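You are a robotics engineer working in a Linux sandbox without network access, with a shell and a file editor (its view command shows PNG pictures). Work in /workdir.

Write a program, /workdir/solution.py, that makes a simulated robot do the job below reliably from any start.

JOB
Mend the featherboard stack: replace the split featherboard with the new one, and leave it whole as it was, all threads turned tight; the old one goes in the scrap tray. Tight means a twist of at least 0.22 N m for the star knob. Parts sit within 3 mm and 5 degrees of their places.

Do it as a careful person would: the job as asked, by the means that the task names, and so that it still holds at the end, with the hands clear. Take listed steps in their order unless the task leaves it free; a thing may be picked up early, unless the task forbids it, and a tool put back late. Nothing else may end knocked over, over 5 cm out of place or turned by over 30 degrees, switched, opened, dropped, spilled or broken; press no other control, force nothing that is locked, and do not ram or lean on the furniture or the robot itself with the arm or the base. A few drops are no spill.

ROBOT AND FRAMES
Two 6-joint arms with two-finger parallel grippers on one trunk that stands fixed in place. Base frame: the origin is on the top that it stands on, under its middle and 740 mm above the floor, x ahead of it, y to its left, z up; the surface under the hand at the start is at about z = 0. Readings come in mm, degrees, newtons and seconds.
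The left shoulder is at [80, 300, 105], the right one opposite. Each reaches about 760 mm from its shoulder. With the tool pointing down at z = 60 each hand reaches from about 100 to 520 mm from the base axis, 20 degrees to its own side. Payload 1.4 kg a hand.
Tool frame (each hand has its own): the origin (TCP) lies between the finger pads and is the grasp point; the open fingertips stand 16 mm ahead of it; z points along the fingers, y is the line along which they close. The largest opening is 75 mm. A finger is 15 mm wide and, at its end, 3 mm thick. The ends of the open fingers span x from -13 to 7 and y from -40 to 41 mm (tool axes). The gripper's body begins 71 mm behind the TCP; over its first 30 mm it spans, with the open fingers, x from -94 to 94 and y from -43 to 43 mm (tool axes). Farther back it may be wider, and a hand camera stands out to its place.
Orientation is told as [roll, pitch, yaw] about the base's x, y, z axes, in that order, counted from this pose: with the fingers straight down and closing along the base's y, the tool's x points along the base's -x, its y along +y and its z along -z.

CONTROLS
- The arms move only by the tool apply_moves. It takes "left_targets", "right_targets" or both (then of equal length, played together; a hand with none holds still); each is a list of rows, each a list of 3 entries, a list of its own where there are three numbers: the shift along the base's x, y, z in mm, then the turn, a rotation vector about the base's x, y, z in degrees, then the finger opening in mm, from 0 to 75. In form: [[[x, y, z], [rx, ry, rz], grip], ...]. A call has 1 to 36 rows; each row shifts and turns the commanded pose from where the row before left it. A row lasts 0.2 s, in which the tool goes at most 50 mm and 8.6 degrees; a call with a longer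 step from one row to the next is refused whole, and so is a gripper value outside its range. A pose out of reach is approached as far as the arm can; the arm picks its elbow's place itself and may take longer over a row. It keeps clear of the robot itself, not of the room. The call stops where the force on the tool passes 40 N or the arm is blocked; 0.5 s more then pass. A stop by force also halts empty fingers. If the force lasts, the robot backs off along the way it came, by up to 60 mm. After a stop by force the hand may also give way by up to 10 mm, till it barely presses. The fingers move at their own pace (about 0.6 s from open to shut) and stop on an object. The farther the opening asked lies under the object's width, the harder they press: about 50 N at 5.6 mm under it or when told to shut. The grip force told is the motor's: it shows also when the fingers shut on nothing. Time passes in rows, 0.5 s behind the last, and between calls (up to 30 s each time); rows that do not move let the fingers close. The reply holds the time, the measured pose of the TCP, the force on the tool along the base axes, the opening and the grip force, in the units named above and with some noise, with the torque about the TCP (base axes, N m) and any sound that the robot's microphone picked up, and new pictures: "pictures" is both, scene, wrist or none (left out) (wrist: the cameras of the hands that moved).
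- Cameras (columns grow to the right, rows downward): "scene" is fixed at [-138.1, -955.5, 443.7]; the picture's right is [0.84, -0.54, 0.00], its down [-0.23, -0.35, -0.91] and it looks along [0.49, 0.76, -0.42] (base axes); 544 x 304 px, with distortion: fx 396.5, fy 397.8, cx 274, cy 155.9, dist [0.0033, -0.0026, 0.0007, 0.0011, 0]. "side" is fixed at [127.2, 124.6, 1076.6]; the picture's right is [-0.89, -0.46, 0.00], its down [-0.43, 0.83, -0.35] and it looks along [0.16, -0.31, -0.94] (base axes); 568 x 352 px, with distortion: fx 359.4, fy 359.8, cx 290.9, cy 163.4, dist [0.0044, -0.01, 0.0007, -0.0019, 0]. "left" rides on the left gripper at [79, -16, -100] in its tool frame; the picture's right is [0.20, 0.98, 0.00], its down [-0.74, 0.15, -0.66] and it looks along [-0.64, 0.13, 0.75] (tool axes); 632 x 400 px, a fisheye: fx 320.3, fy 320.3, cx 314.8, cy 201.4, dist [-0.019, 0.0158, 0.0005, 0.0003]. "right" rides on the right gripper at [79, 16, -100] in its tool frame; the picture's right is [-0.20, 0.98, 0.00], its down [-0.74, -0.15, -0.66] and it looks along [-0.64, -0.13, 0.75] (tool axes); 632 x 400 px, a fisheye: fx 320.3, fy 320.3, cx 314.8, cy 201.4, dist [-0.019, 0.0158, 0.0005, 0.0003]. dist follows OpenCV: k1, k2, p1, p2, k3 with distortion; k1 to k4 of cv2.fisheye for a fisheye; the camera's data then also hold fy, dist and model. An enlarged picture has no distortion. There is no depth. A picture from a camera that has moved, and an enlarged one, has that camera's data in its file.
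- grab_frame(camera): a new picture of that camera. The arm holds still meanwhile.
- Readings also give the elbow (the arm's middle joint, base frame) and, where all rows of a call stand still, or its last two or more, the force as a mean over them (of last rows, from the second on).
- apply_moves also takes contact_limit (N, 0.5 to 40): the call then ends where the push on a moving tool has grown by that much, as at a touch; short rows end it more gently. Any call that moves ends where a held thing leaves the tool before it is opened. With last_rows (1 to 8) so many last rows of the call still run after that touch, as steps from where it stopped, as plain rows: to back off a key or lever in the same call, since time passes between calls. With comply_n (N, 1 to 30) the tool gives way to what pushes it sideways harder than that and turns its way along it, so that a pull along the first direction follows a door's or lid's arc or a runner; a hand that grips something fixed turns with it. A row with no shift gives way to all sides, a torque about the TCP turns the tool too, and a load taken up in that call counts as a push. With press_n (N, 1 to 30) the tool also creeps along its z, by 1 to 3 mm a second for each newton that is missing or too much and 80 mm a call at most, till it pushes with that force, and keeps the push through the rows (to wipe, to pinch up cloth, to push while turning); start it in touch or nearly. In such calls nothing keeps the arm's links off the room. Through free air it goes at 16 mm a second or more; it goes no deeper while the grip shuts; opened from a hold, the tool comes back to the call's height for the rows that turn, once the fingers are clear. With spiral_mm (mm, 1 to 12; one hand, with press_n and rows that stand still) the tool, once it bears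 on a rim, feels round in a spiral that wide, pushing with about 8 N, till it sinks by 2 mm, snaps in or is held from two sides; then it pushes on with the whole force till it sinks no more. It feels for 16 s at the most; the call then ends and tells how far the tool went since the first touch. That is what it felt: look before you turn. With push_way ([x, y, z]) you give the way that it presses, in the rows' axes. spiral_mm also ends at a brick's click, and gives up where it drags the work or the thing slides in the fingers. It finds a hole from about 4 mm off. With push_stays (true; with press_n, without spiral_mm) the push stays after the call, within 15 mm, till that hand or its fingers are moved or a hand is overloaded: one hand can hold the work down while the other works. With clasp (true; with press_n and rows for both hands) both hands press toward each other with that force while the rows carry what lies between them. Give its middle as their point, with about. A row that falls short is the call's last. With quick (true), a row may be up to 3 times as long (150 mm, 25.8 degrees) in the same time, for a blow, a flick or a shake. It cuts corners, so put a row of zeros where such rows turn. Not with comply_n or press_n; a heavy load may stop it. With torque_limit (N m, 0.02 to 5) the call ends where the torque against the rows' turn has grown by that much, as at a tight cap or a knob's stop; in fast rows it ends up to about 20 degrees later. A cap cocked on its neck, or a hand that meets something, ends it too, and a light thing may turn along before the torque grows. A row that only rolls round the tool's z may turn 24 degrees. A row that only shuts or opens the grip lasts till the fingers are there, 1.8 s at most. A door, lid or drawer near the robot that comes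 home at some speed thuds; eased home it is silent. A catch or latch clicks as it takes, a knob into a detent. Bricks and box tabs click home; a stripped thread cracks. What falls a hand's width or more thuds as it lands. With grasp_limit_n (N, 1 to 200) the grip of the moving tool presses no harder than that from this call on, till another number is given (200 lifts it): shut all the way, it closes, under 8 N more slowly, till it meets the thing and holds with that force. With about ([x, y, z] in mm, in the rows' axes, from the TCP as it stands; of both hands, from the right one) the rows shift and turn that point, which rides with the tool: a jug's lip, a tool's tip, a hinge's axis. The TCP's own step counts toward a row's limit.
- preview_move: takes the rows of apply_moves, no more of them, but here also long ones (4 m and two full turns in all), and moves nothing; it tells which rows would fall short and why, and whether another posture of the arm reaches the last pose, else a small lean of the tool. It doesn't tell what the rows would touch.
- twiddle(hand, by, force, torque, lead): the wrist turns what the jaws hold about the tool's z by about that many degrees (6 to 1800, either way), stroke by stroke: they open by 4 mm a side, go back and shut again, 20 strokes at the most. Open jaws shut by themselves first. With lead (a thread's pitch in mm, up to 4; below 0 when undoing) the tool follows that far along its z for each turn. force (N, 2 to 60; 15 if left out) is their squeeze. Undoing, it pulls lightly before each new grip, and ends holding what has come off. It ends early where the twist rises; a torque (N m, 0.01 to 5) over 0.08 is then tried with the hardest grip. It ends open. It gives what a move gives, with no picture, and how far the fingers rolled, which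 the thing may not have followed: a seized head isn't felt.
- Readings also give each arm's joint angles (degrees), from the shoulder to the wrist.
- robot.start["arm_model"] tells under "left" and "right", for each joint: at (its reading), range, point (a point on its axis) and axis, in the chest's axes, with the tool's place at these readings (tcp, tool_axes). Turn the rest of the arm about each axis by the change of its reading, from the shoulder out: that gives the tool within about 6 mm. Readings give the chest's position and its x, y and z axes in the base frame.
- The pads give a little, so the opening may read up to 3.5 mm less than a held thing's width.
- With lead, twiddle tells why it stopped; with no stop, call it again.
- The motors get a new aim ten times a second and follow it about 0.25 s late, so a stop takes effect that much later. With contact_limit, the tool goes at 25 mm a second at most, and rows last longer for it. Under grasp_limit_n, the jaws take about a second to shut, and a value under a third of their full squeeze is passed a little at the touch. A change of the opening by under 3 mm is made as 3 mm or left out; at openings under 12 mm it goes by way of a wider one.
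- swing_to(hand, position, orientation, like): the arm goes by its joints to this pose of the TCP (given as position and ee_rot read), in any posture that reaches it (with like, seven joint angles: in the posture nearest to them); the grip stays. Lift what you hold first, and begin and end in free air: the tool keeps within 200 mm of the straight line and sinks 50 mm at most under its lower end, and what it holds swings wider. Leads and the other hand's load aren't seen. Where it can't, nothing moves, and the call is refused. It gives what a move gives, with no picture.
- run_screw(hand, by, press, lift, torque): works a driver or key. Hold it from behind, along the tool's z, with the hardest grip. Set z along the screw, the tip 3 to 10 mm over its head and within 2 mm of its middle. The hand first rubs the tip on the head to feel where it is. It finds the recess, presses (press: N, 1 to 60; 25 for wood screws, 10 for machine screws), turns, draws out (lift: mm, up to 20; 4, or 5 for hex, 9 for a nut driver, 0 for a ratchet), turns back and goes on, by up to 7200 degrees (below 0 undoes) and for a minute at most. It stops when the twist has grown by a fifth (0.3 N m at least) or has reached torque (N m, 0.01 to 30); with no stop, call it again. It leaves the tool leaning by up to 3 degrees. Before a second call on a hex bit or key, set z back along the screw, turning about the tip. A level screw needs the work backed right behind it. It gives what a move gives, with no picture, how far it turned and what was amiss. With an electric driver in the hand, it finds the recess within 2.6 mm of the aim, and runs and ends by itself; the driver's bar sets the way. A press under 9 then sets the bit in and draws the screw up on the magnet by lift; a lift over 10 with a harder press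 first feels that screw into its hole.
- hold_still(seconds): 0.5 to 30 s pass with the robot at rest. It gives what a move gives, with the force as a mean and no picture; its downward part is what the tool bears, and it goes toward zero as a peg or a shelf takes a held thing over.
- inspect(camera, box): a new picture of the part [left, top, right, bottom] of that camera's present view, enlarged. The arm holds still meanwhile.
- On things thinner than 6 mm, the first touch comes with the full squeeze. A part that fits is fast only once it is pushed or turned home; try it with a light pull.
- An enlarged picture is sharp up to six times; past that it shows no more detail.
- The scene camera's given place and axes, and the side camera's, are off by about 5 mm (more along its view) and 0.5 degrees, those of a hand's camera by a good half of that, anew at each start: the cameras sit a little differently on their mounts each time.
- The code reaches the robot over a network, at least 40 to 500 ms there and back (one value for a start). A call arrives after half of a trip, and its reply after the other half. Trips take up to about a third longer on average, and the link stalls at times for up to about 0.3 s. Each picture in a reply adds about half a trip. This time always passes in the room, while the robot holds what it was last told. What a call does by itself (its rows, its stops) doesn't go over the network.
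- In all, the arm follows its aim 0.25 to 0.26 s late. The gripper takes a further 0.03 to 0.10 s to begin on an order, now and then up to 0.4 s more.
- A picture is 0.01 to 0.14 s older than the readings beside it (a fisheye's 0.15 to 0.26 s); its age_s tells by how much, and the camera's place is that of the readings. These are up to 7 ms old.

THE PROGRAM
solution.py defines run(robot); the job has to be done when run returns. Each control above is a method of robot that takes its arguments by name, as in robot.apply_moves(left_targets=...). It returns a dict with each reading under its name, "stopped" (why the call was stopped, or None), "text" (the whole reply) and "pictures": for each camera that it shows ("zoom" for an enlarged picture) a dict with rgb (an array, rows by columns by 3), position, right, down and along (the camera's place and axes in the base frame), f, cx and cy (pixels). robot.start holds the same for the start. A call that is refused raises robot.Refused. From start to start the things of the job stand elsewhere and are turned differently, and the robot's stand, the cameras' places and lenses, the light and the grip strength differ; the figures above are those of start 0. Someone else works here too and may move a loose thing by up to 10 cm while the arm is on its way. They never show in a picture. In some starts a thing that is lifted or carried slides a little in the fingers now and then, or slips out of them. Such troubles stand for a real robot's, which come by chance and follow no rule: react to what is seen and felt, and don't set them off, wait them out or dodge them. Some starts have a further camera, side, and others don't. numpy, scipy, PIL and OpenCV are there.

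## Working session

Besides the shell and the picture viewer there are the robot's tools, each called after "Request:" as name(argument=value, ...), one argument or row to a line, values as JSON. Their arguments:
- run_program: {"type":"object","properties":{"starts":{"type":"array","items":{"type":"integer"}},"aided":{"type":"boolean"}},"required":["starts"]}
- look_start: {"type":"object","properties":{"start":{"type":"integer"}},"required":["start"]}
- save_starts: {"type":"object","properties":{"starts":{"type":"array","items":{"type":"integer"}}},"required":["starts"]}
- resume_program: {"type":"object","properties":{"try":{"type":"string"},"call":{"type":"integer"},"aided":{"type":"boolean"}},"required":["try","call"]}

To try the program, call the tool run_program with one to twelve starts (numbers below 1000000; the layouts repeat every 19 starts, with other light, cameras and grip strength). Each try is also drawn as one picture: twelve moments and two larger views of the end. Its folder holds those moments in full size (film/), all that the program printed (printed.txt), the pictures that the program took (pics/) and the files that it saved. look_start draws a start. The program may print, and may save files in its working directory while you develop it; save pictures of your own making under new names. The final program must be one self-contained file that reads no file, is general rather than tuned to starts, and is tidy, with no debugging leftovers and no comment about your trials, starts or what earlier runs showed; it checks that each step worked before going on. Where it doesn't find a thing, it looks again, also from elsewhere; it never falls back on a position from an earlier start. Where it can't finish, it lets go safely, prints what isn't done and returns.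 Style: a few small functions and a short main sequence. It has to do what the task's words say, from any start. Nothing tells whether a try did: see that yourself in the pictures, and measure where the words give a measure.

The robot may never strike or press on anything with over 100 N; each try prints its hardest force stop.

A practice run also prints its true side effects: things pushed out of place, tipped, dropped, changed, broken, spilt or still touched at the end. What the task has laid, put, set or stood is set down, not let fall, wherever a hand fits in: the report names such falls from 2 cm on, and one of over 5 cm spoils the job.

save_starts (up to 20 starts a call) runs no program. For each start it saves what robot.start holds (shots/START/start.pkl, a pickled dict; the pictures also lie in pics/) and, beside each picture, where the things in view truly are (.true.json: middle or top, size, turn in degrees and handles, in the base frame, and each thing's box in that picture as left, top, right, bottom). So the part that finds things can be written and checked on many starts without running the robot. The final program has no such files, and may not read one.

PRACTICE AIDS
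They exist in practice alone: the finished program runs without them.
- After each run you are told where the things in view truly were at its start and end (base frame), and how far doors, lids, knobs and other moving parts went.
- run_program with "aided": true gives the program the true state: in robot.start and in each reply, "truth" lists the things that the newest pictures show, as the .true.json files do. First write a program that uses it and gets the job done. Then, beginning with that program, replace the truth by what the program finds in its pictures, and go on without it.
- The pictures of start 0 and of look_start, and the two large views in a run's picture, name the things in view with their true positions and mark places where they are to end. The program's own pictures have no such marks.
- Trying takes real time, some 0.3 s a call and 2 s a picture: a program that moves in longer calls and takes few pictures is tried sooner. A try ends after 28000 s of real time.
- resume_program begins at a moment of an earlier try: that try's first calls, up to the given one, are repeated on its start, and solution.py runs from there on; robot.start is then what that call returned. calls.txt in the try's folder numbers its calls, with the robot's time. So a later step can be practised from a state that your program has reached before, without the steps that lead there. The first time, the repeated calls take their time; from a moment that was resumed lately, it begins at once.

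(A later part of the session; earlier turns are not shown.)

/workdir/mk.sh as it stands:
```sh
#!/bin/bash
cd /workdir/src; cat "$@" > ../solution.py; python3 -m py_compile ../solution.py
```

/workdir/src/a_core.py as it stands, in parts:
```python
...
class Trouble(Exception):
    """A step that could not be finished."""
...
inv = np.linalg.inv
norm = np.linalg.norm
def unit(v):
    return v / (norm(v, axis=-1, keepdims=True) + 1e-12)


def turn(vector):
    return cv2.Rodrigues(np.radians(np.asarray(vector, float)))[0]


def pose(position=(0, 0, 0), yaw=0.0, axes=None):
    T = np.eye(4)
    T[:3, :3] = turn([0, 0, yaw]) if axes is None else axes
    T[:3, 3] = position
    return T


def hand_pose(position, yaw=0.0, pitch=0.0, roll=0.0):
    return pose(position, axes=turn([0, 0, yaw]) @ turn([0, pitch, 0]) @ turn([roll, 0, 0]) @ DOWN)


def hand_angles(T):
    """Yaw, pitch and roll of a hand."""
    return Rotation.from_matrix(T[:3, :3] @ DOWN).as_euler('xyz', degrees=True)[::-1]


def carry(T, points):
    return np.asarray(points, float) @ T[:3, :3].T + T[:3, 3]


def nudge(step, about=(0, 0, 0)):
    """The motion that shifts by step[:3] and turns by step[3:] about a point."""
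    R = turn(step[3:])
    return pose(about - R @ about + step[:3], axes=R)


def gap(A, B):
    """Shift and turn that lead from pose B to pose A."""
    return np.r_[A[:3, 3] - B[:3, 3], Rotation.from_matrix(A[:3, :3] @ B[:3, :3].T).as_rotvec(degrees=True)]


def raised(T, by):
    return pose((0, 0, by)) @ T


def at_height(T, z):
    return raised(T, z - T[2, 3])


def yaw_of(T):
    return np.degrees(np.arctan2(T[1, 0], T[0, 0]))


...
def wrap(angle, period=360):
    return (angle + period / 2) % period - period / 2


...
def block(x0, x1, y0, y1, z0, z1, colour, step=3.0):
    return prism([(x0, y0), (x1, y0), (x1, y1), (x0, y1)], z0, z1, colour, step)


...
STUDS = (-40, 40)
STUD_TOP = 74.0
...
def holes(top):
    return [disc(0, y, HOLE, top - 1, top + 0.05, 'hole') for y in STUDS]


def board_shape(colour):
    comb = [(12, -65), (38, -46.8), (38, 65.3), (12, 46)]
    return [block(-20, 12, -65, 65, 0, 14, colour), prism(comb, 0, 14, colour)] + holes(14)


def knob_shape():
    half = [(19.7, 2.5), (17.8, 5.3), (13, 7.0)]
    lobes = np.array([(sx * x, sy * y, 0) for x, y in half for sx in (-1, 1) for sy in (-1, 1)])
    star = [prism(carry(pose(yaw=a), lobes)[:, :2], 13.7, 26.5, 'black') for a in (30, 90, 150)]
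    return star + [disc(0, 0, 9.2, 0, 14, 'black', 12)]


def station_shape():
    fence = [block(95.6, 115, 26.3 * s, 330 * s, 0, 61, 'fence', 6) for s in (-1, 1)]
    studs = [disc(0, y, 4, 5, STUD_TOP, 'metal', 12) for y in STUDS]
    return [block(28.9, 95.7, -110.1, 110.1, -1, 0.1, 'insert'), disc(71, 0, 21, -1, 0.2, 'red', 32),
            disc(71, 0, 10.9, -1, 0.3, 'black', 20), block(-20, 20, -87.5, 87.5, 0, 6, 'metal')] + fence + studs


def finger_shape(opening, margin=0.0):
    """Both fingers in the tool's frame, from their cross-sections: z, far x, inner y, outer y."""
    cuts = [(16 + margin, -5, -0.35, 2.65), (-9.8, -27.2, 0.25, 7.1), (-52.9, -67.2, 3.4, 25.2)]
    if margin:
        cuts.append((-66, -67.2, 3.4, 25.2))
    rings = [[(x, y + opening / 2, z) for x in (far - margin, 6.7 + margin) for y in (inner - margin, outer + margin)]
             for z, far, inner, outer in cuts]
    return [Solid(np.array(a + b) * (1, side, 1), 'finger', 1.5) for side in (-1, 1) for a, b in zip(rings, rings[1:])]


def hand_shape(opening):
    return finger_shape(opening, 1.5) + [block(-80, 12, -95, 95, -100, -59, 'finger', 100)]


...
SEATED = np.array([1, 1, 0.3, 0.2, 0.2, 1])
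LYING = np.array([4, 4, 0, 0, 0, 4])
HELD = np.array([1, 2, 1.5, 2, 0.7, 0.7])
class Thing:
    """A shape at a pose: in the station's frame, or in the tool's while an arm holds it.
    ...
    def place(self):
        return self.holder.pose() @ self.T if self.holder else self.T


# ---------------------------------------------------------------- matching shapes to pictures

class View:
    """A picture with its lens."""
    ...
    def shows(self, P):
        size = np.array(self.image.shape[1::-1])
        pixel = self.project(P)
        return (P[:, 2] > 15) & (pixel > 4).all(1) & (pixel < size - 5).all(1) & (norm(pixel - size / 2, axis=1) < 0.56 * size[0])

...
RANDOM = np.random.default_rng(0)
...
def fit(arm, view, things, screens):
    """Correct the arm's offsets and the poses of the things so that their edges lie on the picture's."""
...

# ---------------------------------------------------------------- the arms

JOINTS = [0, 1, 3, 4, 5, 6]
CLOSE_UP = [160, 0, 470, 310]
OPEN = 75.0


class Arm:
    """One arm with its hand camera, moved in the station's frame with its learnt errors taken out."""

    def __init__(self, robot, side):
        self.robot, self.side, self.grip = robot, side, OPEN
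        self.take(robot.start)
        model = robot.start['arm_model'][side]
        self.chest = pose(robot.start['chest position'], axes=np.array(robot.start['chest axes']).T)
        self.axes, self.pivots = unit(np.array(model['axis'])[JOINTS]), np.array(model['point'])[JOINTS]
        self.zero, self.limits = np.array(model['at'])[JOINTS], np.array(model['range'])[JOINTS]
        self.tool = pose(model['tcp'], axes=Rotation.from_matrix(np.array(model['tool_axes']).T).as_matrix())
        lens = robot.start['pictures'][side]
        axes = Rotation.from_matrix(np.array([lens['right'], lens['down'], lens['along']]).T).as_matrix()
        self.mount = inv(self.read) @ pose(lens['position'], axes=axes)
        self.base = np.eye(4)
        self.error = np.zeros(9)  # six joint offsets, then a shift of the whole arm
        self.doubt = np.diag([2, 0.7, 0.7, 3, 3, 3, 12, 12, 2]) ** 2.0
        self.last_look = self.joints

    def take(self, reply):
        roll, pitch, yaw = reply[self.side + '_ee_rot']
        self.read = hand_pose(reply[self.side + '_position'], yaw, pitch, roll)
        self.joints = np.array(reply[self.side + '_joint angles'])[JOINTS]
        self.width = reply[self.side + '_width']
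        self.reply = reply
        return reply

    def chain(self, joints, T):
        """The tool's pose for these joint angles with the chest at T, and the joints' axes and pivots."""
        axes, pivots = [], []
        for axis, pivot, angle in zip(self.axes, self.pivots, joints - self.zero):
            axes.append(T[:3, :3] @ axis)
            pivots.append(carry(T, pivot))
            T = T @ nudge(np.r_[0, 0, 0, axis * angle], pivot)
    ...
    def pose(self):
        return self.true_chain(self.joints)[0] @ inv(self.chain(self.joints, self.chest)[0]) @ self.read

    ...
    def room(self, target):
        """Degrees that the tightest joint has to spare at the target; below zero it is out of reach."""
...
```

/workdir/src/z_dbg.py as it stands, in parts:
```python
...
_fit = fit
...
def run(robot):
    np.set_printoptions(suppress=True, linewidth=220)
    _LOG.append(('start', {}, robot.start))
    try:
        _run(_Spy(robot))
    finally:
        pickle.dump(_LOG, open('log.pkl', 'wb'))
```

```bash
cd /workdir; cat > dev/reach.py <<'E'
import pickle,sys,numpy as np
exec(open('/workdir/src/a_core.py').read())
np.set_printoptions(suppress=True,linewidth=200,precision=2)
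class R: pass
r=R(); r.start=pickle.load(open('shots/0/start.pkl','rb')); a=Arm(r,'right')
for yaw in (0,45,90,-90,110):
    print('yaw',yaw)
    for z in (18,45,70,100,115,130,150):
        print(z,' '.join(f'{a.room(hand_pose((60+rr,-300,z),yaw)):5.0f}' for rr in range(100,540,30)))
print('   ',' '.join(f'{rr:5.0f}' for rr in range(100,540,30)))
import json
for s in range(19):
    t=json.load(open(f'shots/{s}/pics/000_scene.true.json')); t=t if isinstance(t,list) else t['things']
    print(s,[(x['name'][:6],x['centre'][:2],x['yaw']) for x in t if 'centre' in x and x['name'][:3] in('new','spa','scr')])
E
python3 dev/reach.py
```

```text
yaw 0
18    26    31    36    38    38    37    35    33    30    26    22    15     5   -90   -90
45    24    28    30    31    31    31    29    27    25    21    16     9   -90   -90   -90
70    18    21    23    25    25    25    24    22    19    16    11     3   -90   -90   -90
100    11    14    16    18    18    18    17    15    13     9     3    -8   -90   -90   -90
115     7    11    13    14    15    15    14    12     9     5    -1   -90   -90   -90   -90
130     4     7     9    11    11    11    10     9     6     1    -6   -90   -90   -90   -90
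150    -0     3     5     6     7     7     6     4     1    -4   -14   -90   -90   -90   -90
yaw 45
18    25    29    35    38    38    37    36    34    31    28    24    18    10   -90   -90
45    23    27    29    31    31    31    30    28    26    22    18    12     3   -90   -90
70    17    20    23    24    25    25    24    23    20    17    13     7    -7   -90   -90
100    10    13    16    17    18    18    18    16    14    11     6    -2   -90   -90   -90
115     6    10    12    14    15    15    14    13    10     7     2    -7   -90   -90   -90
130     3     6     9    10    11    11    11     9     7     3    -2   -16   -90   -90   -90
150    -1     2     4     6     7     7     6     5     2    -2    -9   -90   -90   -90   -90
yaw 90
18    21    25    30    35    38    38    37    36    34    31    28    24    18    10   -90
45    18    23    27    29    31    31    31    30    28    26    22    18    12     3   -90
70    12    17    20    23    24    25    25    24    23    20    17    13     7    -7   -90
100     6    10    13    16    17    18    18    18    16    14    10     6    -2   -90   -90
115     3     7    10    12    14    15    15    14    13    10     7     2    -7   -90   -90
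130    -0     3     7     9    11    11    11    11     9     7     3    -2   -16   -90   -90
150    -4    -1     2     4     6     7     7     6     5     2    -2    -9   -90   -90   -90
yaw -90
18    21    25    30    35    38    38    37    36    34    31    28    24    18    10   -90
45    18    23    27    29    31    31    31    30    28    26    22    18    12     3   -90
70    12    17    20    23    24    25    25    24    23    20    17    13     7    -7   -90
100     6    10    13    16    17    18    18    18    16    14    11     6    -2   -90   -90
115     3     7    10    12    14    15    15    14    13    10     7     2    -7   -90   -90
130    -0     3     7     9    11    11    11    11     9     7     3    -2   -16   -90   -90
150    -4    -1     2     4     6     7     7     6     5     2    -2    -9   -90   -90   -90
yaw 110
18    20    23    24    21    19    18    17    16    15    15    14    14    13    13     3
45    15    21    24    21    19    18    17    16    15    15    14    14    13     9   -90
70    10    15    19    21    19    18    17    16    15    15    14    14    10     2   -90
100     3     8    12    15    17    18    17    16    15    15    12     8     3   -10   -90
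115     0     5     8    11    13    14    15    15    14    12     9     5    -2   -90   -90
130    -3     1     5     8    10    11    11    11    10     8     5     1    -7   -90   -90
150    -6    -3     1     3     5     6     7     7     6     4     0    -5   -16   -90   -90
      100   130   160   190   220   250   280   310   340   370   400   430   460   490   520
0 [('new fe', [327.0, -47.0], -3.0), ('spacer', [350.0, -250.0], -90.0), ('scrap ', [345.0, -540.0], -90.0)]
1 [('new fe', [259.0, -264.0], 99.0), ('spacer', [350.0, -250.0], -90.0), ('scrap ', [345.0, -540.0], -90.0)]
2 [('new fe', [221.0, -143.0], 63.0), ('spacer', [350.0, -200.0], -90.0), ('scrap ', [345.0, -490.0], -90.0)]
3 [('new fe', [193.0, -186.0], -112.0), ('spacer', [350.0, -250.0], -90.0), ('scrap ', [345.0, -540.0], -90.0)]
4 [('new fe', [315.0, -58.0], 135.0), ('spacer', [350.0, -250.0], -90.0), ('scrap ', [345.0, -540.0], -90.0)]
5 [('new fe', [254.0, -32.0], -57.0), ('spacer', [350.0, -250.0], -90.0), ('scrap ', [345.0, -540.0], -90.0)]
6 [('new fe', [291.0, -17.0], -26.0), ('spacer', [350.0, -200.0], -90.0), ('scrap ', [345.0, -490.0], -90.0)]
7 [('new fe', [284.0, -52.0], 171.0), ('spacer', [350.0, -250.0], -90.0), ('scrap ', [345.0, -540.0], -90.0)]
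8 [('new fe', [217.0, -26.0], -73.0), ('spacer', [350.0, -300.0], -90.0), ('scrap ', [345.0, -590.0], -90.0)]
9 [('new fe', [278.0, -64.0], 84.0), ('spacer', [350.0, -250.0], -90.0), ('scrap ', [345.0, -540.0], -90.0)]
10 [('new fe', [211.0, -80.0], -166.0), ('spacer', [350.0, -200.0], -90.0), ('scrap ', [345.0, -490.0], -90.0)]
11 [('new fe', [321.0, 16.0], 137.0), ('spacer', [350.0, -250.0], -90.0), ('scrap ', [345.0, -540.0], -90.0)]
12 [('new fe', [261.0, -4.0], -178.0), ('spacer', [350.0, -300.0], -90.0), ('scrap ', [345.0, -590.0], -90.0)]
13 [('new fe', [211.0, -59.0], 168.0), ('spacer', [350.0, -250.0], -90.0), ('scrap ', [345.0, -540.0], -90.0)]
14 [('new fe', [261.0, -29.0], 80.0), ('spacer', [350.0, -250.0], -90.0), ('scrap ', [345.0, -540.0], -90.0)]
15 [('new fe', [372.0, 81.0], 85.0), ('spacer', [350.0, -200.0], -90.0), ('scrap ', [345.0, -490.0], -90.0)]
16 [('new fe', [279.0, -52.0], -48.0), ('spacer', [350.0, -250.0], -90.0), ('scrap ', [345.0, -540.0], -90.0)]
17 [('new fe', [274.0, 57.0], -12.0), ('spacer', [350.0, -250.0], -90.0), ('scrap ', [345.0, -540.0], -90.0)]
18 [('new fe', [194.0, -142.0], 34.0), ('spacer', [350.0, -250.0], -90.0), ('scrap ', [345.0, -540.0], -90.0)]
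```

```bash
cd /workdir; cat > dev/pp.py <<'E'
import pickle,sys,numpy as np
exec(open('/workdir/src/a_core.py').read())
np.set_printoptions(suppress=True,linewidth=200,precision=2)
class R: pass
L=pickle.load(open(f'/workdir/runs/005_start0/log.pkl','rb'))
r=R(); r.start=L[0][2]; a=Arm(r,'right')
for e in L[1:]:
    if e[0]=='apply_moves': a.take(e[2])
    if e[0] in('inspect','grab_frame'):
        p=list(e[2]['pictures'].values())[0]
        C=pose(p['position'],axes=Rotation.from_matrix(np.array([p['right'],p['down'],p['along']]).T).as_matrix())
        print(e[0],gap(C@inv(a.mount),a.read), p['position'],p['right'],p.get('age_s'))
print({k:v for k,v in p.items() if k!='rgb'})
print(L[0][2]['pictures']['right'].keys())
E
python3 dev/pp.py
```

```text
inspect [ 0.4   0.25  0.45  0.05 -0.   -0.07] [ 102.6 -294.7  221.3] [ 0.2   0.98 -0.  ] 0.195
grab_frame [ 0.09  0.41 -0.1   0.08 -0.04  0.12] [ 261.5 -234.1  234.6] [0.21 0.98 0.  ] 0.175
grab_frame [ 0.15  0.53 -0.06  0.08 -0.08  0.12] [ 261.5 -234.   234.6] [0.21 0.98 0.  ] 0.169
inspect [ 0.15  0.53 -0.06  0.08 -0.08  0.13] [ 261.5 -234.   234.6] [0.21 0.98 0.  ] 0.182
inspect [ 0.93 -0.21  0.26 -0.03 -0.04 -0.05] [ 299.9 -209.8  224.6] [0.83 0.56 0.07] 0.193
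inspect [-0.74 -0.49  0.23 -0.03  0.03 -0.03] [ 279.6 -318.9  216. ] [-0.54  0.84  0.05] 0.171
inspect [-0.75 -1.38  0.15 -0.06  0.09  0.05] [ 331.6 -350.   213.9] [-0.98  0.2  -0.01] 0.187
inspect [-0.85 -1.06 -0.04 -0.05  0.05 -0.03] [ 330.1 -370.5  200.6] [-0.98  0.2  -0.03] 0.196
inspect [-0.82 -1.3   0.6  -0.03  0.07  0.03] [ 330.7 -371.9  175.3] [-0.98  0.2  -0.02] 0.175
inspect [-1.   -0.65  0.22  0.03  0.09  0.01] [ 293.  -353.6  175.1] [-0.75  0.66  0.01] 0.188
inspect [-0.54 -0.5   0.29 -0.01  0.01 -0.03] [ 279.3 -337.6  175.6] [-0.55  0.83  0.03] 0.171
inspect [-0.42 -0.09  0.1   0.03  0.04 -0.02] [ 269.4 -319.1  176.2] [-0.31  0.95  0.05] 0.181
inspect [ 0.01  0.27  0.6   0.02  0.02 -0.  ] [ 266.9 -278.8  179.9] [0.2  0.98 0.07] 0.196
inspect [ 0.59 -0.05  0.28 -0.01 -0.07 -0.05] [ 285.9 -241.8  184.2] [0.67 0.74 0.08] 0.166
inspect [ 1.3   0.2   0.31 -0.06 -0.09  0.08] [ 319.7 -218.7  187.7] [0.95 0.32 0.07] 0.19
inspect [ 1.54 -0.74  0.48  0.01 -0.05  0.  ] [ 360.7 -216.1  193.2] [ 0.98 -0.2   0.05] 0.178
grab_frame [-1.02 -0.91  0.21  0.01  0.06 -0.02] [ 329.3 -372.   175.3] [-0.98  0.2  -0.02] 0.164
grab_frame [-0.82 -0.88  0.4  -0.03  0.07 -0.02] [ 328.8 -372.2  176.5] [-0.98  0.22 -0.01] 0.178
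grab_frame [-0.78 -0.91  0.02  0.03  0.03  0.02] [ 329.6 -373.3  176. ] [-0.98  0.2  -0.01] 0.196
grab_frame [-0.73 -1.16  0.08  0.01  0.08 -0.01] [ 329.8 -372.8  176.9] [-0.98  0.2  -0.02] 0.193
grab_frame [-0.84 -1.05  0.19  0.03  0.05  0.03] [ 330.1 -373.5  178.7] [-0.98  0.2  -0.02] 0.172
grab_frame [-1.02 -1.04  0.14 -0.07  0.06 -0.02] [ 329.4 -371.8  179.8] [-0.98  0.2  -0.02] 0.194
grab_frame [-0.56 -1.11  0.02  0.02  0.02 -0.05] [ 329.4 -371.1  179.6] [-0.98  0.2  -0.02] 0.172
grab_frame [-0.62 -1.66  0.1  -0.07  0.07  0.02] [ 329.7 -372.5  181.9] [-0.98  0.2  -0.02] 0.165
grab_frame [-0.78 -0.83  0.32 -0.03  0.04 -0.06] [ 328.8 -371.6  180.4] [-0.98  0.22 -0.01] 0.185
grab_frame [-0.77 -1.16 -0.04  0.01  0.05 -0.02] [ 330.1 -372.2  182.3] [-0.98  0.2  -0.01] 0.172
grab_frame [-0.6  -1.02 -0.2  -0.06  0.03 -0.03] [ 329.3 -372.9  181.2] [-0.98  0.2  -0.02] 0.177
grab_frame [-0.71 -1.4   0.24 -0.03  0.05 -0.05] [ 329.7 -372.3  183.2] [-0.98  0.21 -0.02] 0.189
grab_frame [-0.55 -1.41  0.45 -0.    0.07 -0.  ] [ 329.4 -371.9  188.4] [-0.98  0.21 -0.02] 0.181
grab_frame [-0.61 -0.97  0.12 -0.05  0.06  0.02] [ 328.3 -371.5  212.6] [-0.98  0.21 -0.01] 0.179
inspect [-0.69 -1.17  0.23 -0.04  0.07 -0.  ] [ 328.2 -371.7  212.7] [-0.98  0.21 -0.01] 0.172
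{'position': array([ 328.2, -371.7,  212.7]), 'right': array([-0.98,  0.21, -0.01]), 'down': array([0.13, 0.68, 0.72]), 'along': array([ 0.16,  0.7 , -0.7 ]), 'f': 505.4, 'cx': 315.2, 'cy': 423.3, 'age_s': 0.172, 'call': 199}
dict_keys(['position', 'right', 'down', 'along', 'f', 'cx', 'cy', 'fy', 'dist', 'model', 'age_s', 'rgb'])
```

```bash
cd /workdir; cp src/a_core.py dev/a_core_v1.py; python3 - <<'E'
s=open('src/a_core.py').read()
i=s.index('# ---------------------------------------------------------------- the arms')
s=s[:i]+'''# ---------------------------------------------------------------- the arms

JOINTS = [0, 1, 3, 4, 5, 6]
CLOSE_UP = [160, 0, 470, 310]
OPEN = 75.0


class Arm:
    """One arm with its hand camera, moved in the station's frame with its learnt errors taken out."""

    def __init__(self, robot, side):
        self.robot, self.side, self.grip = robot, side, OPEN
        model = robot.start['arm_model'][side]
        self.chest = pose(robot.start['chest position'], axes=np.array(robot.start['chest axes']).T)
        self.axes, self.pivots = unit(np.array(model['axis'])[JOINTS]), np.array(model['point'])[JOINTS]
        self.zero, self.limits = np.array(model['at'])[JOINTS], np.array(model['range'])[JOINTS]
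        self.tool = pose(model['tcp'], axes=Rotation.from_matrix(np.array(model['tool_axes']).T).as_matrix())
        self.base = np.eye(4)
        self.error = np.zeros(9)  # six joint offsets, then a shift of the whole arm
        self.doubt = np.diag([2, 0.7, 0.7, 3, 3, 3, 12, 12, 2]) ** 2.0
        self.take(robot.start)
        self.aim = self.last_look = self.joints  # aim: where the joints would come to rest in free air
        lens = robot.start['pictures'][side]
        axes = Rotation.from_matrix(np.array([lens['right'], lens['down'], lens['along']]).T).as_matrix()
        self.mount = inv(self.pose()) @ pose(lens['position'], axes=axes)

    def take(self, reply):
        roll, pitch, yaw = reply[self.side + '_ee_rot']
        read = hand_pose(reply[self.side + '_position'], yaw, pitch, roll)
        joints = np.array(reply[self.side + '_joint angles'])[JOINTS]
        self.joints = self.solve(self.pose(joints) @ inv(self.as_read(joints)) @ read, joints)
        self.width, self.twist = reply[self.side + '_width'], reply[self.side + '_torque'][2]
        self.reply = reply

    def chain(self, joints, T):
        """The tool's pose for these joint angles with the chest at T, and the joints' axes and pivots."""
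        axes, pivots = [], []
        for axis, pivot, angle in zip(self.axes, self.pivots, joints - self.zero):
            axes.append(T[:3, :3] @ axis)
            pivots.append(carry(T, pivot))
            T = T @ nudge(np.r_[0, 0, 0, axis * angle], pivot)
        return T @ self.tool, np.array(axes), np.array(pivots)

    def true_chain(self, joints):
        return self.chain(joints + self.error[:6], pose(self.error[6:]) @ self.base @ self.chest)

    def as_read(self, joints):
        return self.chain(joints, self.chest)[0]

    def pose(self, joints=None):
        return self.true_chain(self.joints if joints is None else joints)[0]

    def camera(self):
        return self.pose() @ self.mount

    def foot(self):
        return self.true_chain(self.joints)[2][0, :2]

    def bearing(self, target):
        out = target[:2, 3] - self.foot()
        return np.degrees(np.arctan2(out[1], out[0]))

    def motions(self, point, joints=None):
        """How a point on the hand shifts and turns with each of the arm's errors."""
        _, axes, pivots = self.true_chain(self.joints if joints is None else joints)
        return np.c_[np.c_[np.radians(np.cross(axes, point - pivots)), axes].T, np.eye(6, 3)]

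    def solve(self, target, joints):
        """The joint readings, near the given ones, at which the tool is truly at the target."""
        for _ in range(30):
            now = self.pose(joints)
            miss = gap(target, now)
            if np.abs(miss).max() < 0.02:
                break
            step = np.linalg.lstsq(self.motions(now[:3, 3], joints)[:, :6], miss, rcond=1e-4)[0]
            joints = joints + step * min(1, 25 / np.abs(step).max())
        return joints

    def room(self, target):
        """Degrees that the tightest joint has to spare at the target; below zero it is out of reach."""
        bearing, sign = self.bearing(target), self.axes[0, 2]
        guess = np.array([sign * (bearing - yaw_of(self.base)), 15, 95, 70, 90, sign * wrap(bearing - hand_angles(target)[0])])
        joints = self.solve(target, guess)
        if np.abs(gap(target, self.pose(joints))).max() > 0.1:
            return -90.0
        return min((joints - self.limits[:, 0]).min(), (self.limits[:, 1] - joints).min())

    def spelt(self, T):
        """Position and angles of a hand pose, with the yaw on the side to which the wrist can turn."""
        yaw, pitch, roll = hand_angles(T)
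        return np.r_[T[:3, 3], self.bearing(T) + wrap(yaw - self.bearing(T)), pitch, roll]

    def rows(self, targets, speed=25, spin=8):
        """Rows that lead the aim straight through the targets at so many mm and degrees a row."""
        a, rows, longest = self.spelt(self.pose(self.aim)), [], 8.5 if spin <= 8 else 25
        for b in map(self.spelt, targets):
            count = int(max(norm((b - a)[:3]) / speed, np.abs((b - a)[3:]).sum() / spin)) + 1
            for c in np.linspace(a, b, count + 1)[1:]:
                before, self.aim = self.aim, self.solve(hand_pose(c[:3], *c[3:]), self.aim)
                step = gap(self.as_read(self.aim), self.as_read(before))
                parts = int(max(norm(step[:3]) / 49, norm(step[3:]) / longest)) + 1
                rows += [[list(step[:3] / parts), list(step[3:] / parts), self.grip]] * parts
            a = b
        return rows

    def rest(self, grip=None):
        """A row that stands still, till the fingers are at a new opening if one is given."""
        self.grip = self.grip if grip is None else float(min(grip, OPEN))
        return [[[0, 0, 0], [0, 0, 0], self.grip]]

    def play(self, rows, **options):
        """Run rows; tell whether they ran to their end."""
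        for k in range(0, len(rows), 36):
            self.take(self.robot.apply_moves(**{self.side + '_targets': rows[k:k + 36]}, **options))
            if self.reply['stopped']:
                self.aim = self.joints
                return False
        return True

    def learn_aim(self):
        """In free air, draw the aim toward the readings: only half way where friction may explain the gap."""
        lag = gap(self.pose(), self.pose(self.aim))
        self.aim = self.aim + (self.joints - self.aim) * (1 if max(norm(lag[:3]) / 3.5, norm(lag[3:]) / 2) > 1 else 0.5)

    def go(self, *targets, speed=25):
        """Move through free air."""
        if not self.play(self.rows(targets, speed) + self.rest()):
            raise Trouble(f'the {self.side} arm was stopped: {self.reply["stopped"]}')
        self.learn_aim()

    def push(self, *targets, speed=6):
        """Move where something may be in the way; the soft arm then stays behind its aim."""
        return self.play(self.rows(targets, speed) + self.rest())

    def settle(self, target, within=0.7, tries=6):
        """Go to the target and work off what friction and sag leave over."""
        for _ in range(tries):
            miss = gap(target, self.pose())
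            if norm(miss[:3]) < within and norm(miss[3:]) < within:
                break
            self.go(target, speed=12)

    def picture(self, box=CLOSE_UP):
        """An enlarged part of the hand camera's view, or without a box all of it."""
        drift = np.minimum(0.06 + 0.02 * np.abs(self.joints - self.last_look), 0.3)
        self.doubt = self.doubt + np.diag(np.r_[drift, 0.2, 0.2, 0.2] ** 2)
        self.last_look = self.joints
        if box is None:
            return View(self.robot.grab_frame(camera=self.side)['pictures'][self.side])
        return View(self.robot.inspect(camera=self.side, box=box)['pictures']['zoom'])

    def hand(self):
        return Thing('hand', hand_shape(self.width), np.eye(4), holder=self)

    def find_mount(self):
        """Learn where the camera sits on the hand from the outline of the fingers."""
        view = self.picture([180, 90, 450, 360])
        rail = Thing('rail', [block(-80, 30, -95, 95, -100, -50, 'finger', 100)], np.eye(4), holder=self)
        for slack in (3, 3, 1):
            fingers = Thing('fingers', finger_shape(self.width), np.eye(4), np.repeat([slack, 0.1], 3), self)
            fit(self, view, [fingers], [rail])
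            self.mount = inv(fingers.T) @ self.mount
        return fingers.match > 0.6
'''
open('src/a_core.py','w').write(s)
E
cat > src/c_job.py <<'E'


# ---------------------------------------------------------------- the things of the job

TIP = 16.0
PITCH = 1.25


class Part(Thing):
    """A thing that is handled: its seat on the stack, and how the jaws take it across its x axis."""

    def __init__(self, name, solids, seat, width, tips, centre=0.0, period=360):
        super().__init__(name, solids, seat, SEATED)
        self.seat, self.width, self.period = seat, width, period
        self.grasps = [hand_pose((centre, 0, tips + TIP), yaw) for yaw in range(-90, 270, min(period, 180))]

    def lay(self, T, slack):
        self.T, self.slack, self.holder = T, slack, None


class Bench:
    """Both arms and all that is known to stand on the table."""

    def __init__(self, robot):
        self.right, self.left = Arm(robot, 'right'), Arm(robot, 'left')
        self.station = Thing('station', station_shape(), np.eye(4))
        self.tray = Thing('scrap tray', tray_shape(), None, LYING)
        self.split = Part('split featherboard', board_shape('old'), pose((0, 0, 6)), 58, 3.5, 9)
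        self.new = Part('new featherboard', board_shape('wood'), pose((0, 0, 6)), 58, 3.5, 9)
        self.spacer = Part('spacer', [block(-18, 18, -58, 58, 0, 18, 'blue')] + holes(18), pose((0, 0, 20)), 36, 5, period=180)
        self.red = Part('red featherboard', board_shape('red'), pose((0, 0, 38)), 58, 2, 9)
        self.bar = Part('clamp bar', [block(-12, 12, -56, 56, 0, 8, 'metal')] + holes(8), pose((0, 0, 52)), 24, 1.5, period=180)
        self.knobs = [Part(f'star knob {k + 1}', knob_shape(), pose((0, y, 60)), 38, 9, period=60) for k, y in enumerate(STUDS)]
        self.new.lay(None, LYING)
        self.things = [self.station, self.tray, self.split, self.new, self.spacer, self.red, self.bar, *self.knobs]

    def standing(self):
        return [thing for thing in self.things if thing.T is not None and thing.holder is None]

    def held(self, arm):
        return [thing for thing in self.things if thing.holder is arm]

    def look(self, arm, box=CLOSE_UP):
        """Take a picture and correct the arm and the things that it shows."""
        view = arm.picture(box)
        things = self.standing() + self.held(arm)
        before = [thing.T for thing in things]
        fit(arm, view, things, [arm.hand()])
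        for thing, T in zip(things, before):
            if not thing.seen():
                thing.T = T
        return view


# ---------------------------------------------------------------- ways and places

def footprint(corners, T, margin=0.0):
    """The outline on the table of a box round the corners, widened by a margin along its own axes."""
    low, high = corners.min(0) - margin, corners.max(0) + margin
    box = [(x, y, z) for x in (low[0], high[0]) for y in (low[1], high[1]) for z in (low[2], high[2])]
    return cv2.convexHull(carry(T, box)[:, :2].astype(np.float32))


def overlap(a, b):
    return cv2.intersectConvexConvex(a, b)[0] > 0


def obstacles(bench):
    """Outline and height of all that stands on the table."""
    return [(footprint(solid.corners, thing.T), carry(thing.T, solid.corners)[:, 2].max())
            for thing in bench.standing() for solid in thing.solids]


def travel(bench, arm, target):
    """Bring the hand to the target, on a way as low as the things in between allow."""
    load = np.vstack([carry(t.T, s.corners) for t in bench.held(arm) for s in t.solids] + [[(-30, -45, TIP), (10, 45, 0)]])
    a, b = arm.spelt(arm.pose(arm.aim)), arm.spelt(target)
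    count = int(max(norm((b - a)[:2]) / 24, abs(b[3] - a[3]) / 7.5)) + 1
    way = [hand_pose(c[:3], *c[3:]) for c in np.linspace(a, b, count + 1)]
    hills = obstacles(bench)
    heights = [max([top for outline, top in hills if overlap(outline, footprint(load, T, 20))] + [32]) for T in way]
    heights = maximum_filter1d(heights, 3) + load[:, 2].max() + 12
    arm.go(*[at_height(T, z) for T, z in zip(way, np.maximum(heights, min(a[2], b[2])))], target)


def free_place(bench, arms, part):
    """The nearest spot to the stack at which the part can lie with room for the fingers."""
    taken = [outline for outline, _ in obstacles(bench)]
    corners = np.vstack([solid.corners for solid in part.solids])
    spots = [(x, y) for x in range(-200, 41, 10) for y in range(-260, 341, 10)]
    for x, y in sorted(spots, key=lambda spot: np.hypot(*spot)):
        T = pose((x, y, 0))
        outline = footprint(corners, T, np.array([30, 22, 0]))
        if any(overlap(outline, other) for other in taken) or carry(inv(arms[0].base), T[:3, 3])[0] < 185:
            continue
        hands = [T @ inv(part.T)]
        if all(max(min(arm.room(raised(H, z)) for z in (0, 70)) for H in hands) > 4 for arm in arms):
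            return T
    raise Trouble(f'no room on the table for the {part.name}')


# ---------------------------------------------------------------- handling

def shut_on(arm, part):
    arm.play(arm.rest(0))
    return -4.5 < arm.width - part.width < 2.5


def hold(arm, part):
    part.T, part.slack, part.holder = inv(arm.pose()) @ part.T, HELD, arm


def let_go(arm, part, slack):
    """Ease off, open the jaws and rise clear of the part."""
    here = arm.pose()
    part.lay(part.place(), slack)
    arm.play(arm.rows([here], 6) + arm.rest() + arm.rest(part.width + 16))
    arm.go(raised(here, 35), speed=12)


def pick(bench, arm, part, goal=None):
    """Take the part from where it is, with the grasp that also suits the pose it is to get."""
    grasp = max(part.grasps, key=lambda G: min(arm.room(T @ G) for T in (part.T, goal) if T is not None))
    arm.rest(part.width + 20)
    travel(bench, arm, raised(part.T @ grasp, 40))
    bench.look(arm)
    arm.go(raised(part.T @ grasp, 20))
    arm.go(part.T @ grasp, speed=10)
    arm.settle(part.T @ grasp, 1.0)
    bench.look(arm)
    arm.settle(part.T @ grasp, 1.0)
    if not shut_on(arm, part):
        raise Trouble(f'missed the {part.name}')
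    hold(arm, part)
    top = STUD_TOP + 10 if part.seat is not None and norm(part.place()[:2, 3]) < 10 else 35
    arm.push(raised(arm.pose(), top - part.place()[2, 3]), speed=8)
    bench.look(arm)


def set_down(bench, arm, part, T):
    travel(bench, arm, raised(T, 25) @ inv(part.T))
    bench.look(arm)
    arm.go(raised(T, 5) @ inv(part.T), speed=10)
    arm.push(raised(T, -5) @ inv(part.T), speed=4)
    let_go(arm, part, LYING)
    part.T = pose((*part.T[:2, 3], T[2, 3]), yaw_of(part.T))
    bench.look(arm)


def turn_rows(arm, knob, start, angle, rise):
    """Rows that turn the jaws about the knob's stud."""
    x, y = knob.seat[:2, 3]
    z = knob.T[2, 3] + knob.grasps[0][2, 3]
    return arm.rows([hand_pose((x, y, z + rise), start + angle)], 25, 16) + arm.rest()


def unscrew(bench, arm, knob):
    """Undo a knob by half turns till a light pull lifts it."""
    start = yaw_of(knob.T) + 30 * round((arm.bearing(knob.T) - 90 - yaw_of(knob.T)) / 30)
    arm.rest(knob.width + 18)
    travel(bench, arm, hand_pose(knob.T[:3, 3] + (0, 0, 55), start))
    bench.look(arm)
    for _ in range(30):
        arm.play(turn_rows(arm, knob, start, 0, 0), quick=True)
        arm.learn_aim()
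        show(arm, 'open')
        arm.play(turn_rows(arm, knob, start, 0, 0) + arm.rest(0))
        show(arm, 'shut')
        level = arm.pose()[2, 3]
        knob.T = raised(knob.T, PITCH / 2)
        arm.play(turn_rows(arm, knob, start, 180, 0) + turn_rows(arm, knob, start, 180, 12), quick=True)
        show(arm, 'pulled')
        if arm.pose()[2, 3] > level + 6:
            knob.T = raised(knob.T, arm.pose()[2, 3] - level - PITCH / 2)
            hold(arm, knob)
            arm.go(raised(arm.pose(), 20))
            bench.look(arm)
            return
        arm.play(turn_rows(arm, knob, start, 180, 0) + arm.rest(knob.width + 18))
    raise Trouble(f'the {knob.name} did not come off')
E
python3 - <<'E'
s=open('/workdir/src/a_core.py').read()
s=s.replace('''def finger_shape(''','''def tray_shape():
    sides = [block(59.5 * s, 62.5 * s, -88, 88, 0, 32, 'yellow', 5) for s in (-1, 1)]
    ends = [block(-50, 50, 97 * s, 100 * s, 0, 32, 'yellow', 5) for s in (-1, 1)]
    return sides + ends + [block(-60, 60, -97.5, 97.5, 0, 4, 'yellow', 500)]


def finger_shape(''',1)
s=s.replace('''        return self.holder.pose() @ self.T if self.holder else self.T
''','''        return self.holder.pose() @ self.T if self.holder else self.T

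    def seen(self):
        return self.edges >= 15 and self.match > 0.45
''')
open('/workdir/src/a_core.py','w').write(s)
E
cat > src/x4.py <<'E'


def show(arm, tag=''):
    r = arm.reply; s = arm.side
    print(tag, np.r_[arm.pose()[:3, 3], hand_angles(arm.pose())].round(1), 'lag', gap(arm.pose(), arm.pose(arm.aim)).round(1), 'w', arm.width, 'F', r[s + '_contact_force'], 'T', r[s + '_torque'], 't', r['time'])
def aided_setup(bench, robot):
    arm = bench.right
    tr = {t['name']: t for t in robot.start['truth'] if 'centre' in t}
    y0 = tr['scrap tray']['centre'][1] + 290
    arm.base = pose((-350, -y0, 0))
    bench.tray.T = pose((-5, -290, 0))
    t = tr['new featherboard']
    bench.new.T = arm.base @ pose((*t['centre'][:2], 0), t['yaw'] + 90) @ pose((-9, 0, 0))
    arm.go(hand_pose((-170, -60, 120), 0)); print(arm.find_mount(), arm.mount[:3, 3])
    arm.go(hand_pose((-10, 0, 135), 0))
    v = arm.picture(None); best = None; d0 = arm.doubt
    W = [Thing(t.name, t.solids, t.T) for t in (bench.station, bench.split, bench.spacer, bench.red, bench.bar)]
    for k in range(3):
        arm.error = np.linalg.cholesky(d0) @ RANDOM.normal(size=9) * .7 * (k > 0); arm.doubt = d0
        for i in range(2): arm.doubt = d0; _fit(arm, v, W, [arm.hand()] + bench.knobs)
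        s = sum(t.match * t.edges for t in W)
        if best is None or s > best[0]: best = s, arm.error.copy(), arm.doubt.copy()
    arm.error = best[1]; arm.doubt = best[2] * 4
    bench.look(arm, None); bench.look(arm)
    for yaw in (-60, 60):
        arm.go(hand_pose((0, -20, 125), yaw)); bench.look(arm)
def run(robot):
    bench = Bench(robot); arm = bench.right
    aided_setup(bench, robot)
    for knob in bench.knobs:
        unscrew(bench, arm, knob)
        knob.seat_ = knob.seat
        set_down(bench, arm, knob, free_place(bench, [arm], knob))
        checkpoint(bench, knob.name)
    for part in (bench.bar, bench.red, bench.spacer):
        pick(bench, arm, part)
        set_down(bench, arm, part, free_place(bench, [arm], part))
        checkpoint(bench, part.name)
    pick(bench, arm, bench.split, raised(bench.tray.T, 4))
    set_down(bench, arm, bench.split, bench.tray.T @ pose((-9, 0, 4)))
    for p, yaw in (((0, 0, 110), 90), ((0, 0, 110), 0), ((0, 0, 110), -90), ((20, 40, 100), 45), ((20, -40, 100), -45), ((50, -40, 100), 0), ((50, 40, 100), 0)):
        travel(bench, arm, hand_pose(p, yaw)); bench.look(arm)
    checkpoint(bench, 'apart')
E
cat >> src/z_dbg.py <<'E'
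def checkpoint(bench, tag):
    spy = bench.right.robot
    state = dict(arms={a.side: {k: v for k, v in a.__dict__.items() if k not in ('robot', 'reply')} for a in (bench.right, bench.left)},
                 things=[(t.T, t.slack, t.holder and t.holder.side) for t in bench.things])
    pickle.dump(state, open(f'state{spy.n}.pkl', 'wb')); print('CHECKPOINT', tag, spy.n)
def restore(robot, run, n):
    state = pickle.load(open(f'/workdir/runs/{run}/state{n}.pkl', 'rb'))
    first = pickle.load(open(f'/workdir/runs/{run}/start.pkl', 'rb'))
    now = robot.start; robot.start = first
    pickle.dump(first, open('start.pkl', 'wb'))
    bench = Bench(robot)
    for a in (bench.right, bench.left): a.__dict__.update(state['arms'][a.side])
    for t, (T, slack, side) in zip(bench.things, state['things']): t.T, t.slack, t.holder = T, slack, side and getattr(bench, side)
    return bench
E
sed -i "s|    _LOG.append(('start', {}, robot.start))|    _LOG.append(('start', {}, robot.start)); pickle.dump(robot.start, open('start.pkl', 'wb'))|" src/z_dbg.py
./mk.sh a_core.py c_job.py x4.py z_dbg.py
```

```text
(no output)
```

Request:
run_program(
  starts=[0],
  aided=true,
)

```text
start 0: the program crashed; ended at 3 s after 2 calls; force stops 0; side effects: none; picture: runs/007_start0/film.png
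truly, at the start (base frame, mm): new featherboard middle [327.0, -47.0, 7.0], turned -3.0 degrees; spacer block middle [350.0, -250.0, 29.0], turned -90.0 degrees; red featherboard middle [359.0, -250.0, 45.0], turned -90.0 degrees; clamp bar middle [350.0, -250.0, 56.0], turned -90.0 degrees; star knob middle [350.0, -210.0, 73.0], turned -90.0 degrees; star knob middle [350.0, -290.0, 73.0], turned -90.0 degrees; split featherboard middle [359.0, -250.0, 13.0], turned -90.0 degrees; scrap tray top [345.0, -540.0, 4.0], turned -90.0 degrees; scrap tray middle [345.0, -540.0, 16.0], turned -90.0 degrees; leaflet middle [706.0, -225.0, 133.0], turned -88.0 degrees
truly, at the end (base frame, mm): new featherboard middle [327.0, -47.0, 7.0], turned -3.0 degrees; spacer block middle [350.0, -250.0, 29.0], turned -90.0 degrees; red featherboard middle [359.0, -250.0, 45.0], turned -90.0 degrees; clamp bar middle [350.0, -250.0, 56.0], turned -90.0 degrees; star knob middle [350.0, -210.0, 73.0], turned -90.0 degrees; star knob middle [350.0, -290.0, 73.0], turned -90.0 degrees; split featherboard middle [359.0, -250.0, 13.0], turned -90.0 degrees; scrap tray top [345.0, -540.0, 4.0], turned -90.0 degrees; scrap tray middle [345.0, -540.0, 16.0], turned -90.0 degrees
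Traceback (most recent call last):
  File "solution.py", line 819, in run
    _run(_Spy(robot))
    ~~~~^^^^^^^^^^^^^
  File "solution.py", line 755, in run
    aided_setup(bench, robot)
    ~~~~~~~~~~~^^^^^^^^^^^^^^
  File "solution.py", line 740, in aided_setup
    arm.go(hand_pose((-170, -60, 120), 0)); print(arm.find_mount(), arm.mount[:3, 3])
                                                  ~~~~~~~~~~~~~~^^
  File "solution.py", line 544, in find_mount
    fit(self, view, [fingers], [rail])
    ~~~^^^^^^^^^^^^^^^^^^^^^^^^^^^^^^^
  File "solution.py", line 788, in fit
    pre = dict(error=arm.error.copy(), doubt=arm.doubt.copy(), mount=arm.mount.copy(), base=arm.base.copy(), joints=arm.joints.copy(), read=arm.read.copy(), width=arm.width, side=arm.side,
                                                                                                                                            ^^^^^^^^
AttributeError: 'Arm' object has no attribute 'read'
```

```bash
cd /workdir; sed -i 's/read=arm.read.copy(), //' src/z_dbg.py; ./mk.sh a_core.py c_job.py x4.py z_dbg.py
```

```text
(no output)
```

Request:
run_program(
  starts=[0],
  aided=true,
)

```text
start 0: the program ran to its end; ended at 432 s after 216 calls; force stops 0; side effects: none; picture: runs/008_start0/film.png
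truly, at the start (base frame, mm): new featherboard middle [327.0, -47.0, 7.0], turned -3.0 degrees; spacer block middle [350.0, -250.0, 29.0], turned -90.0 degrees; red featherboard middle [359.0, -250.0, 45.0], turned -90.0 degrees; clamp bar middle [350.0, -250.0, 56.0], turned -90.0 degrees; star knob middle [350.0, -210.0, 73.0], turned -90.0 degrees; star knob middle [350.0, -290.0, 73.0], turned -90.0 degrees; split featherboard middle [359.0, -250.0, 13.0], turned -90.0 degrees; scrap tray top [345.0, -540.0, 4.0], turned -90.0 degrees; scrap tray middle [345.0, -540.0, 16.0], turned -90.0 degrees; leaflet middle [706.0, -225.0, 133.0], turned -88.0 degrees
truly, at the end (base frame, mm): new featherboard middle [327.0, -47.0, 7.0], turned -3.0 degrees; spacer block middle [200.0, -310.0, 9.0], turned -90.0 degrees; red featherboard middle [201.0, -162.0, 7.0], turned -90.0 degrees; clamp bar middle [284.0, -359.0, 4.0], turned -90.0 degrees; star knob middle [278.0, -191.0, 13.0], turned 83.0 degrees; star knob middle [277.0, -253.0, 13.0], turned 80.0 degrees; split featherboard middle [346.0, -540.0, 11.0], turned -89.0 degrees; scrap tray top [342.0, -540.0, 4.0], turned -90.0 degrees; leaflet middle [706.0, -225.0, 133.0], turned -88.0 degrees; scrap tray middle [342.0, -540.0, 16.0], turned -90.0 degrees
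 -0.1  0.4 -0.   0.1 -0. ] [station 0.82/265] [scrap tray 0.50/14 [-1.3  0.7  0.   0.   0.   1.8]] [spacer 0.89/88] [clamp bar 0.94/33 [-1.1 -0.   0.   0.   0.  -0.6]] [star knob 1 0.82/49 [ 1.   0.4  0.   0.   0.  -0.1]] [star knob 2 0.38/29 [ 0.1  1.4  0.   0.   0.  -1. ]] [split featherboard 0.56/172 [ 0.1 -1.1 -0.  -0.1  1.  -0.3]]
  fit 34 at [  -1.1 -290.4   51.   -90.    -1.1    0.3] moved [ 1.3  1.  -0.3  0.1  0.   0.1] [station 0.73/11] [scrap tray 0.96/51 [-1.7 -2.6  0.   0.   0.  -0.2]] [split featherboard 0.65/170]
  fit 35 at [  -2.9 -290.4   52.4  -89.5   -0.7   -0.1] moved [ 0.  -0.2 -0.  -0.  -0.  -0. ] [station 0.70/10] [scrap tray 0.66/67 [-2.6 -0.5  0.   0.   0.   0.2]] [split featherboard 0.38/192 [-3.2  0.1  0.   0.   0.  -0.2]]
  fit 36 at [  0.2  -2.  113.   89.3  -0.3   0.1] moved [-0.  -0.5 -0.2  0.1  0.1 -0.3] [station 0.89/582] [new featherboard 0.74/132 [-0.  -0.6  0.   0.   0.  -0.1]] [red featherboard 1.00/32] [clamp bar 0.92/12 [-1.5 -1.4  0.   0.   0.   1.2]] [star knob 1 0.56/72 [ 0.1 -1.4  0.   0.   0.  -0.8]] [star knob 2 0.80/35 [0.3 0.9 0.  0.  0.  1.3]]
  fit 37 at [ -1.8   0.6 110.7   1.   -0.3  -0.2] moved [-0.   0.7  0.5 -0.  -0.1  0.4] [station 0.90/676] [clamp bar 0.67/73 [-0.5 -1.9  0.   0.   0.   1.2]] [star knob 1 1.00/27 [-1.   0.6  0.   0.   0.   0.5]] [star knob 2 1.00/12 [-0.9 -0.2  0.   0.   0.  -2.3]]
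  fit 38 at [  0.1  -1.  109.2 -89.7   0.   -0.2] moved [-0.1 -0.8 -0.1 -0.   0.1  0. ] [station 0.87/487] [scrap tray 0.48/46 [-0.5  4.9  0.   0.   0.   0.2]] [split featherboard 0.67/6 [-0.5  0.4  0.   0.   0.   0.3]] [spacer 0.97/62] [clamp bar 0.59/155 [0.5 1.4 0.  0.  0.  0.1]] [star knob 1 0.66/64 [1.1 0.7 0.  0.  0.  0. ]] [star knob 2 0.45/47 [ 0.   0.3  0.   0.   0.  -3. ]]
  fit 39 at [ 20.7  38.8 103.4  44.4  -0.2  -0. ] moved [ 0.5 -0.4 -0.2 -0.   0.  -0.3] [station 0.84/543] [new featherboard 0.76/37 [1.1 0.6 0.  0.  0.  0.7]] [star knob 2 0.50/28 [-0.1 -0.2  0.   0.   0.  -2.4]]
  fit 40 at [ 19.8 -36.7  96.6 -44.2   0.6  -0.2] moved [ 0.3  1.1 -0.4 -0.   0.   0.3] [station 0.90/553] [scrap tray 0.75/12 [ 0.1 -1.9  0.   0.   0.   0.1]] [split featherboard 0.50/10] [clamp bar 0.69/108 [ 0.  -1.6  0.   0.   0.  -0.5]] [star knob 1 0.57/14 [ 0.1 -0.5  0.   0.   0.  -0.3]]
  fit 41 at [ 50.3 -43.1 100.8  -0.7  -0.4   0.3] moved [ 0.1 -0.8  0.1  0.  -0.  -0.3] [station 0.87/581]
  fit 42 at [50.1 40.1 99.2 -0.  -0.3  0.4] moved [ 0.2 -0.2 -0.1  0.  -0.   0.1] [station 0.82/622]
CHECKPOINT apart 216
```

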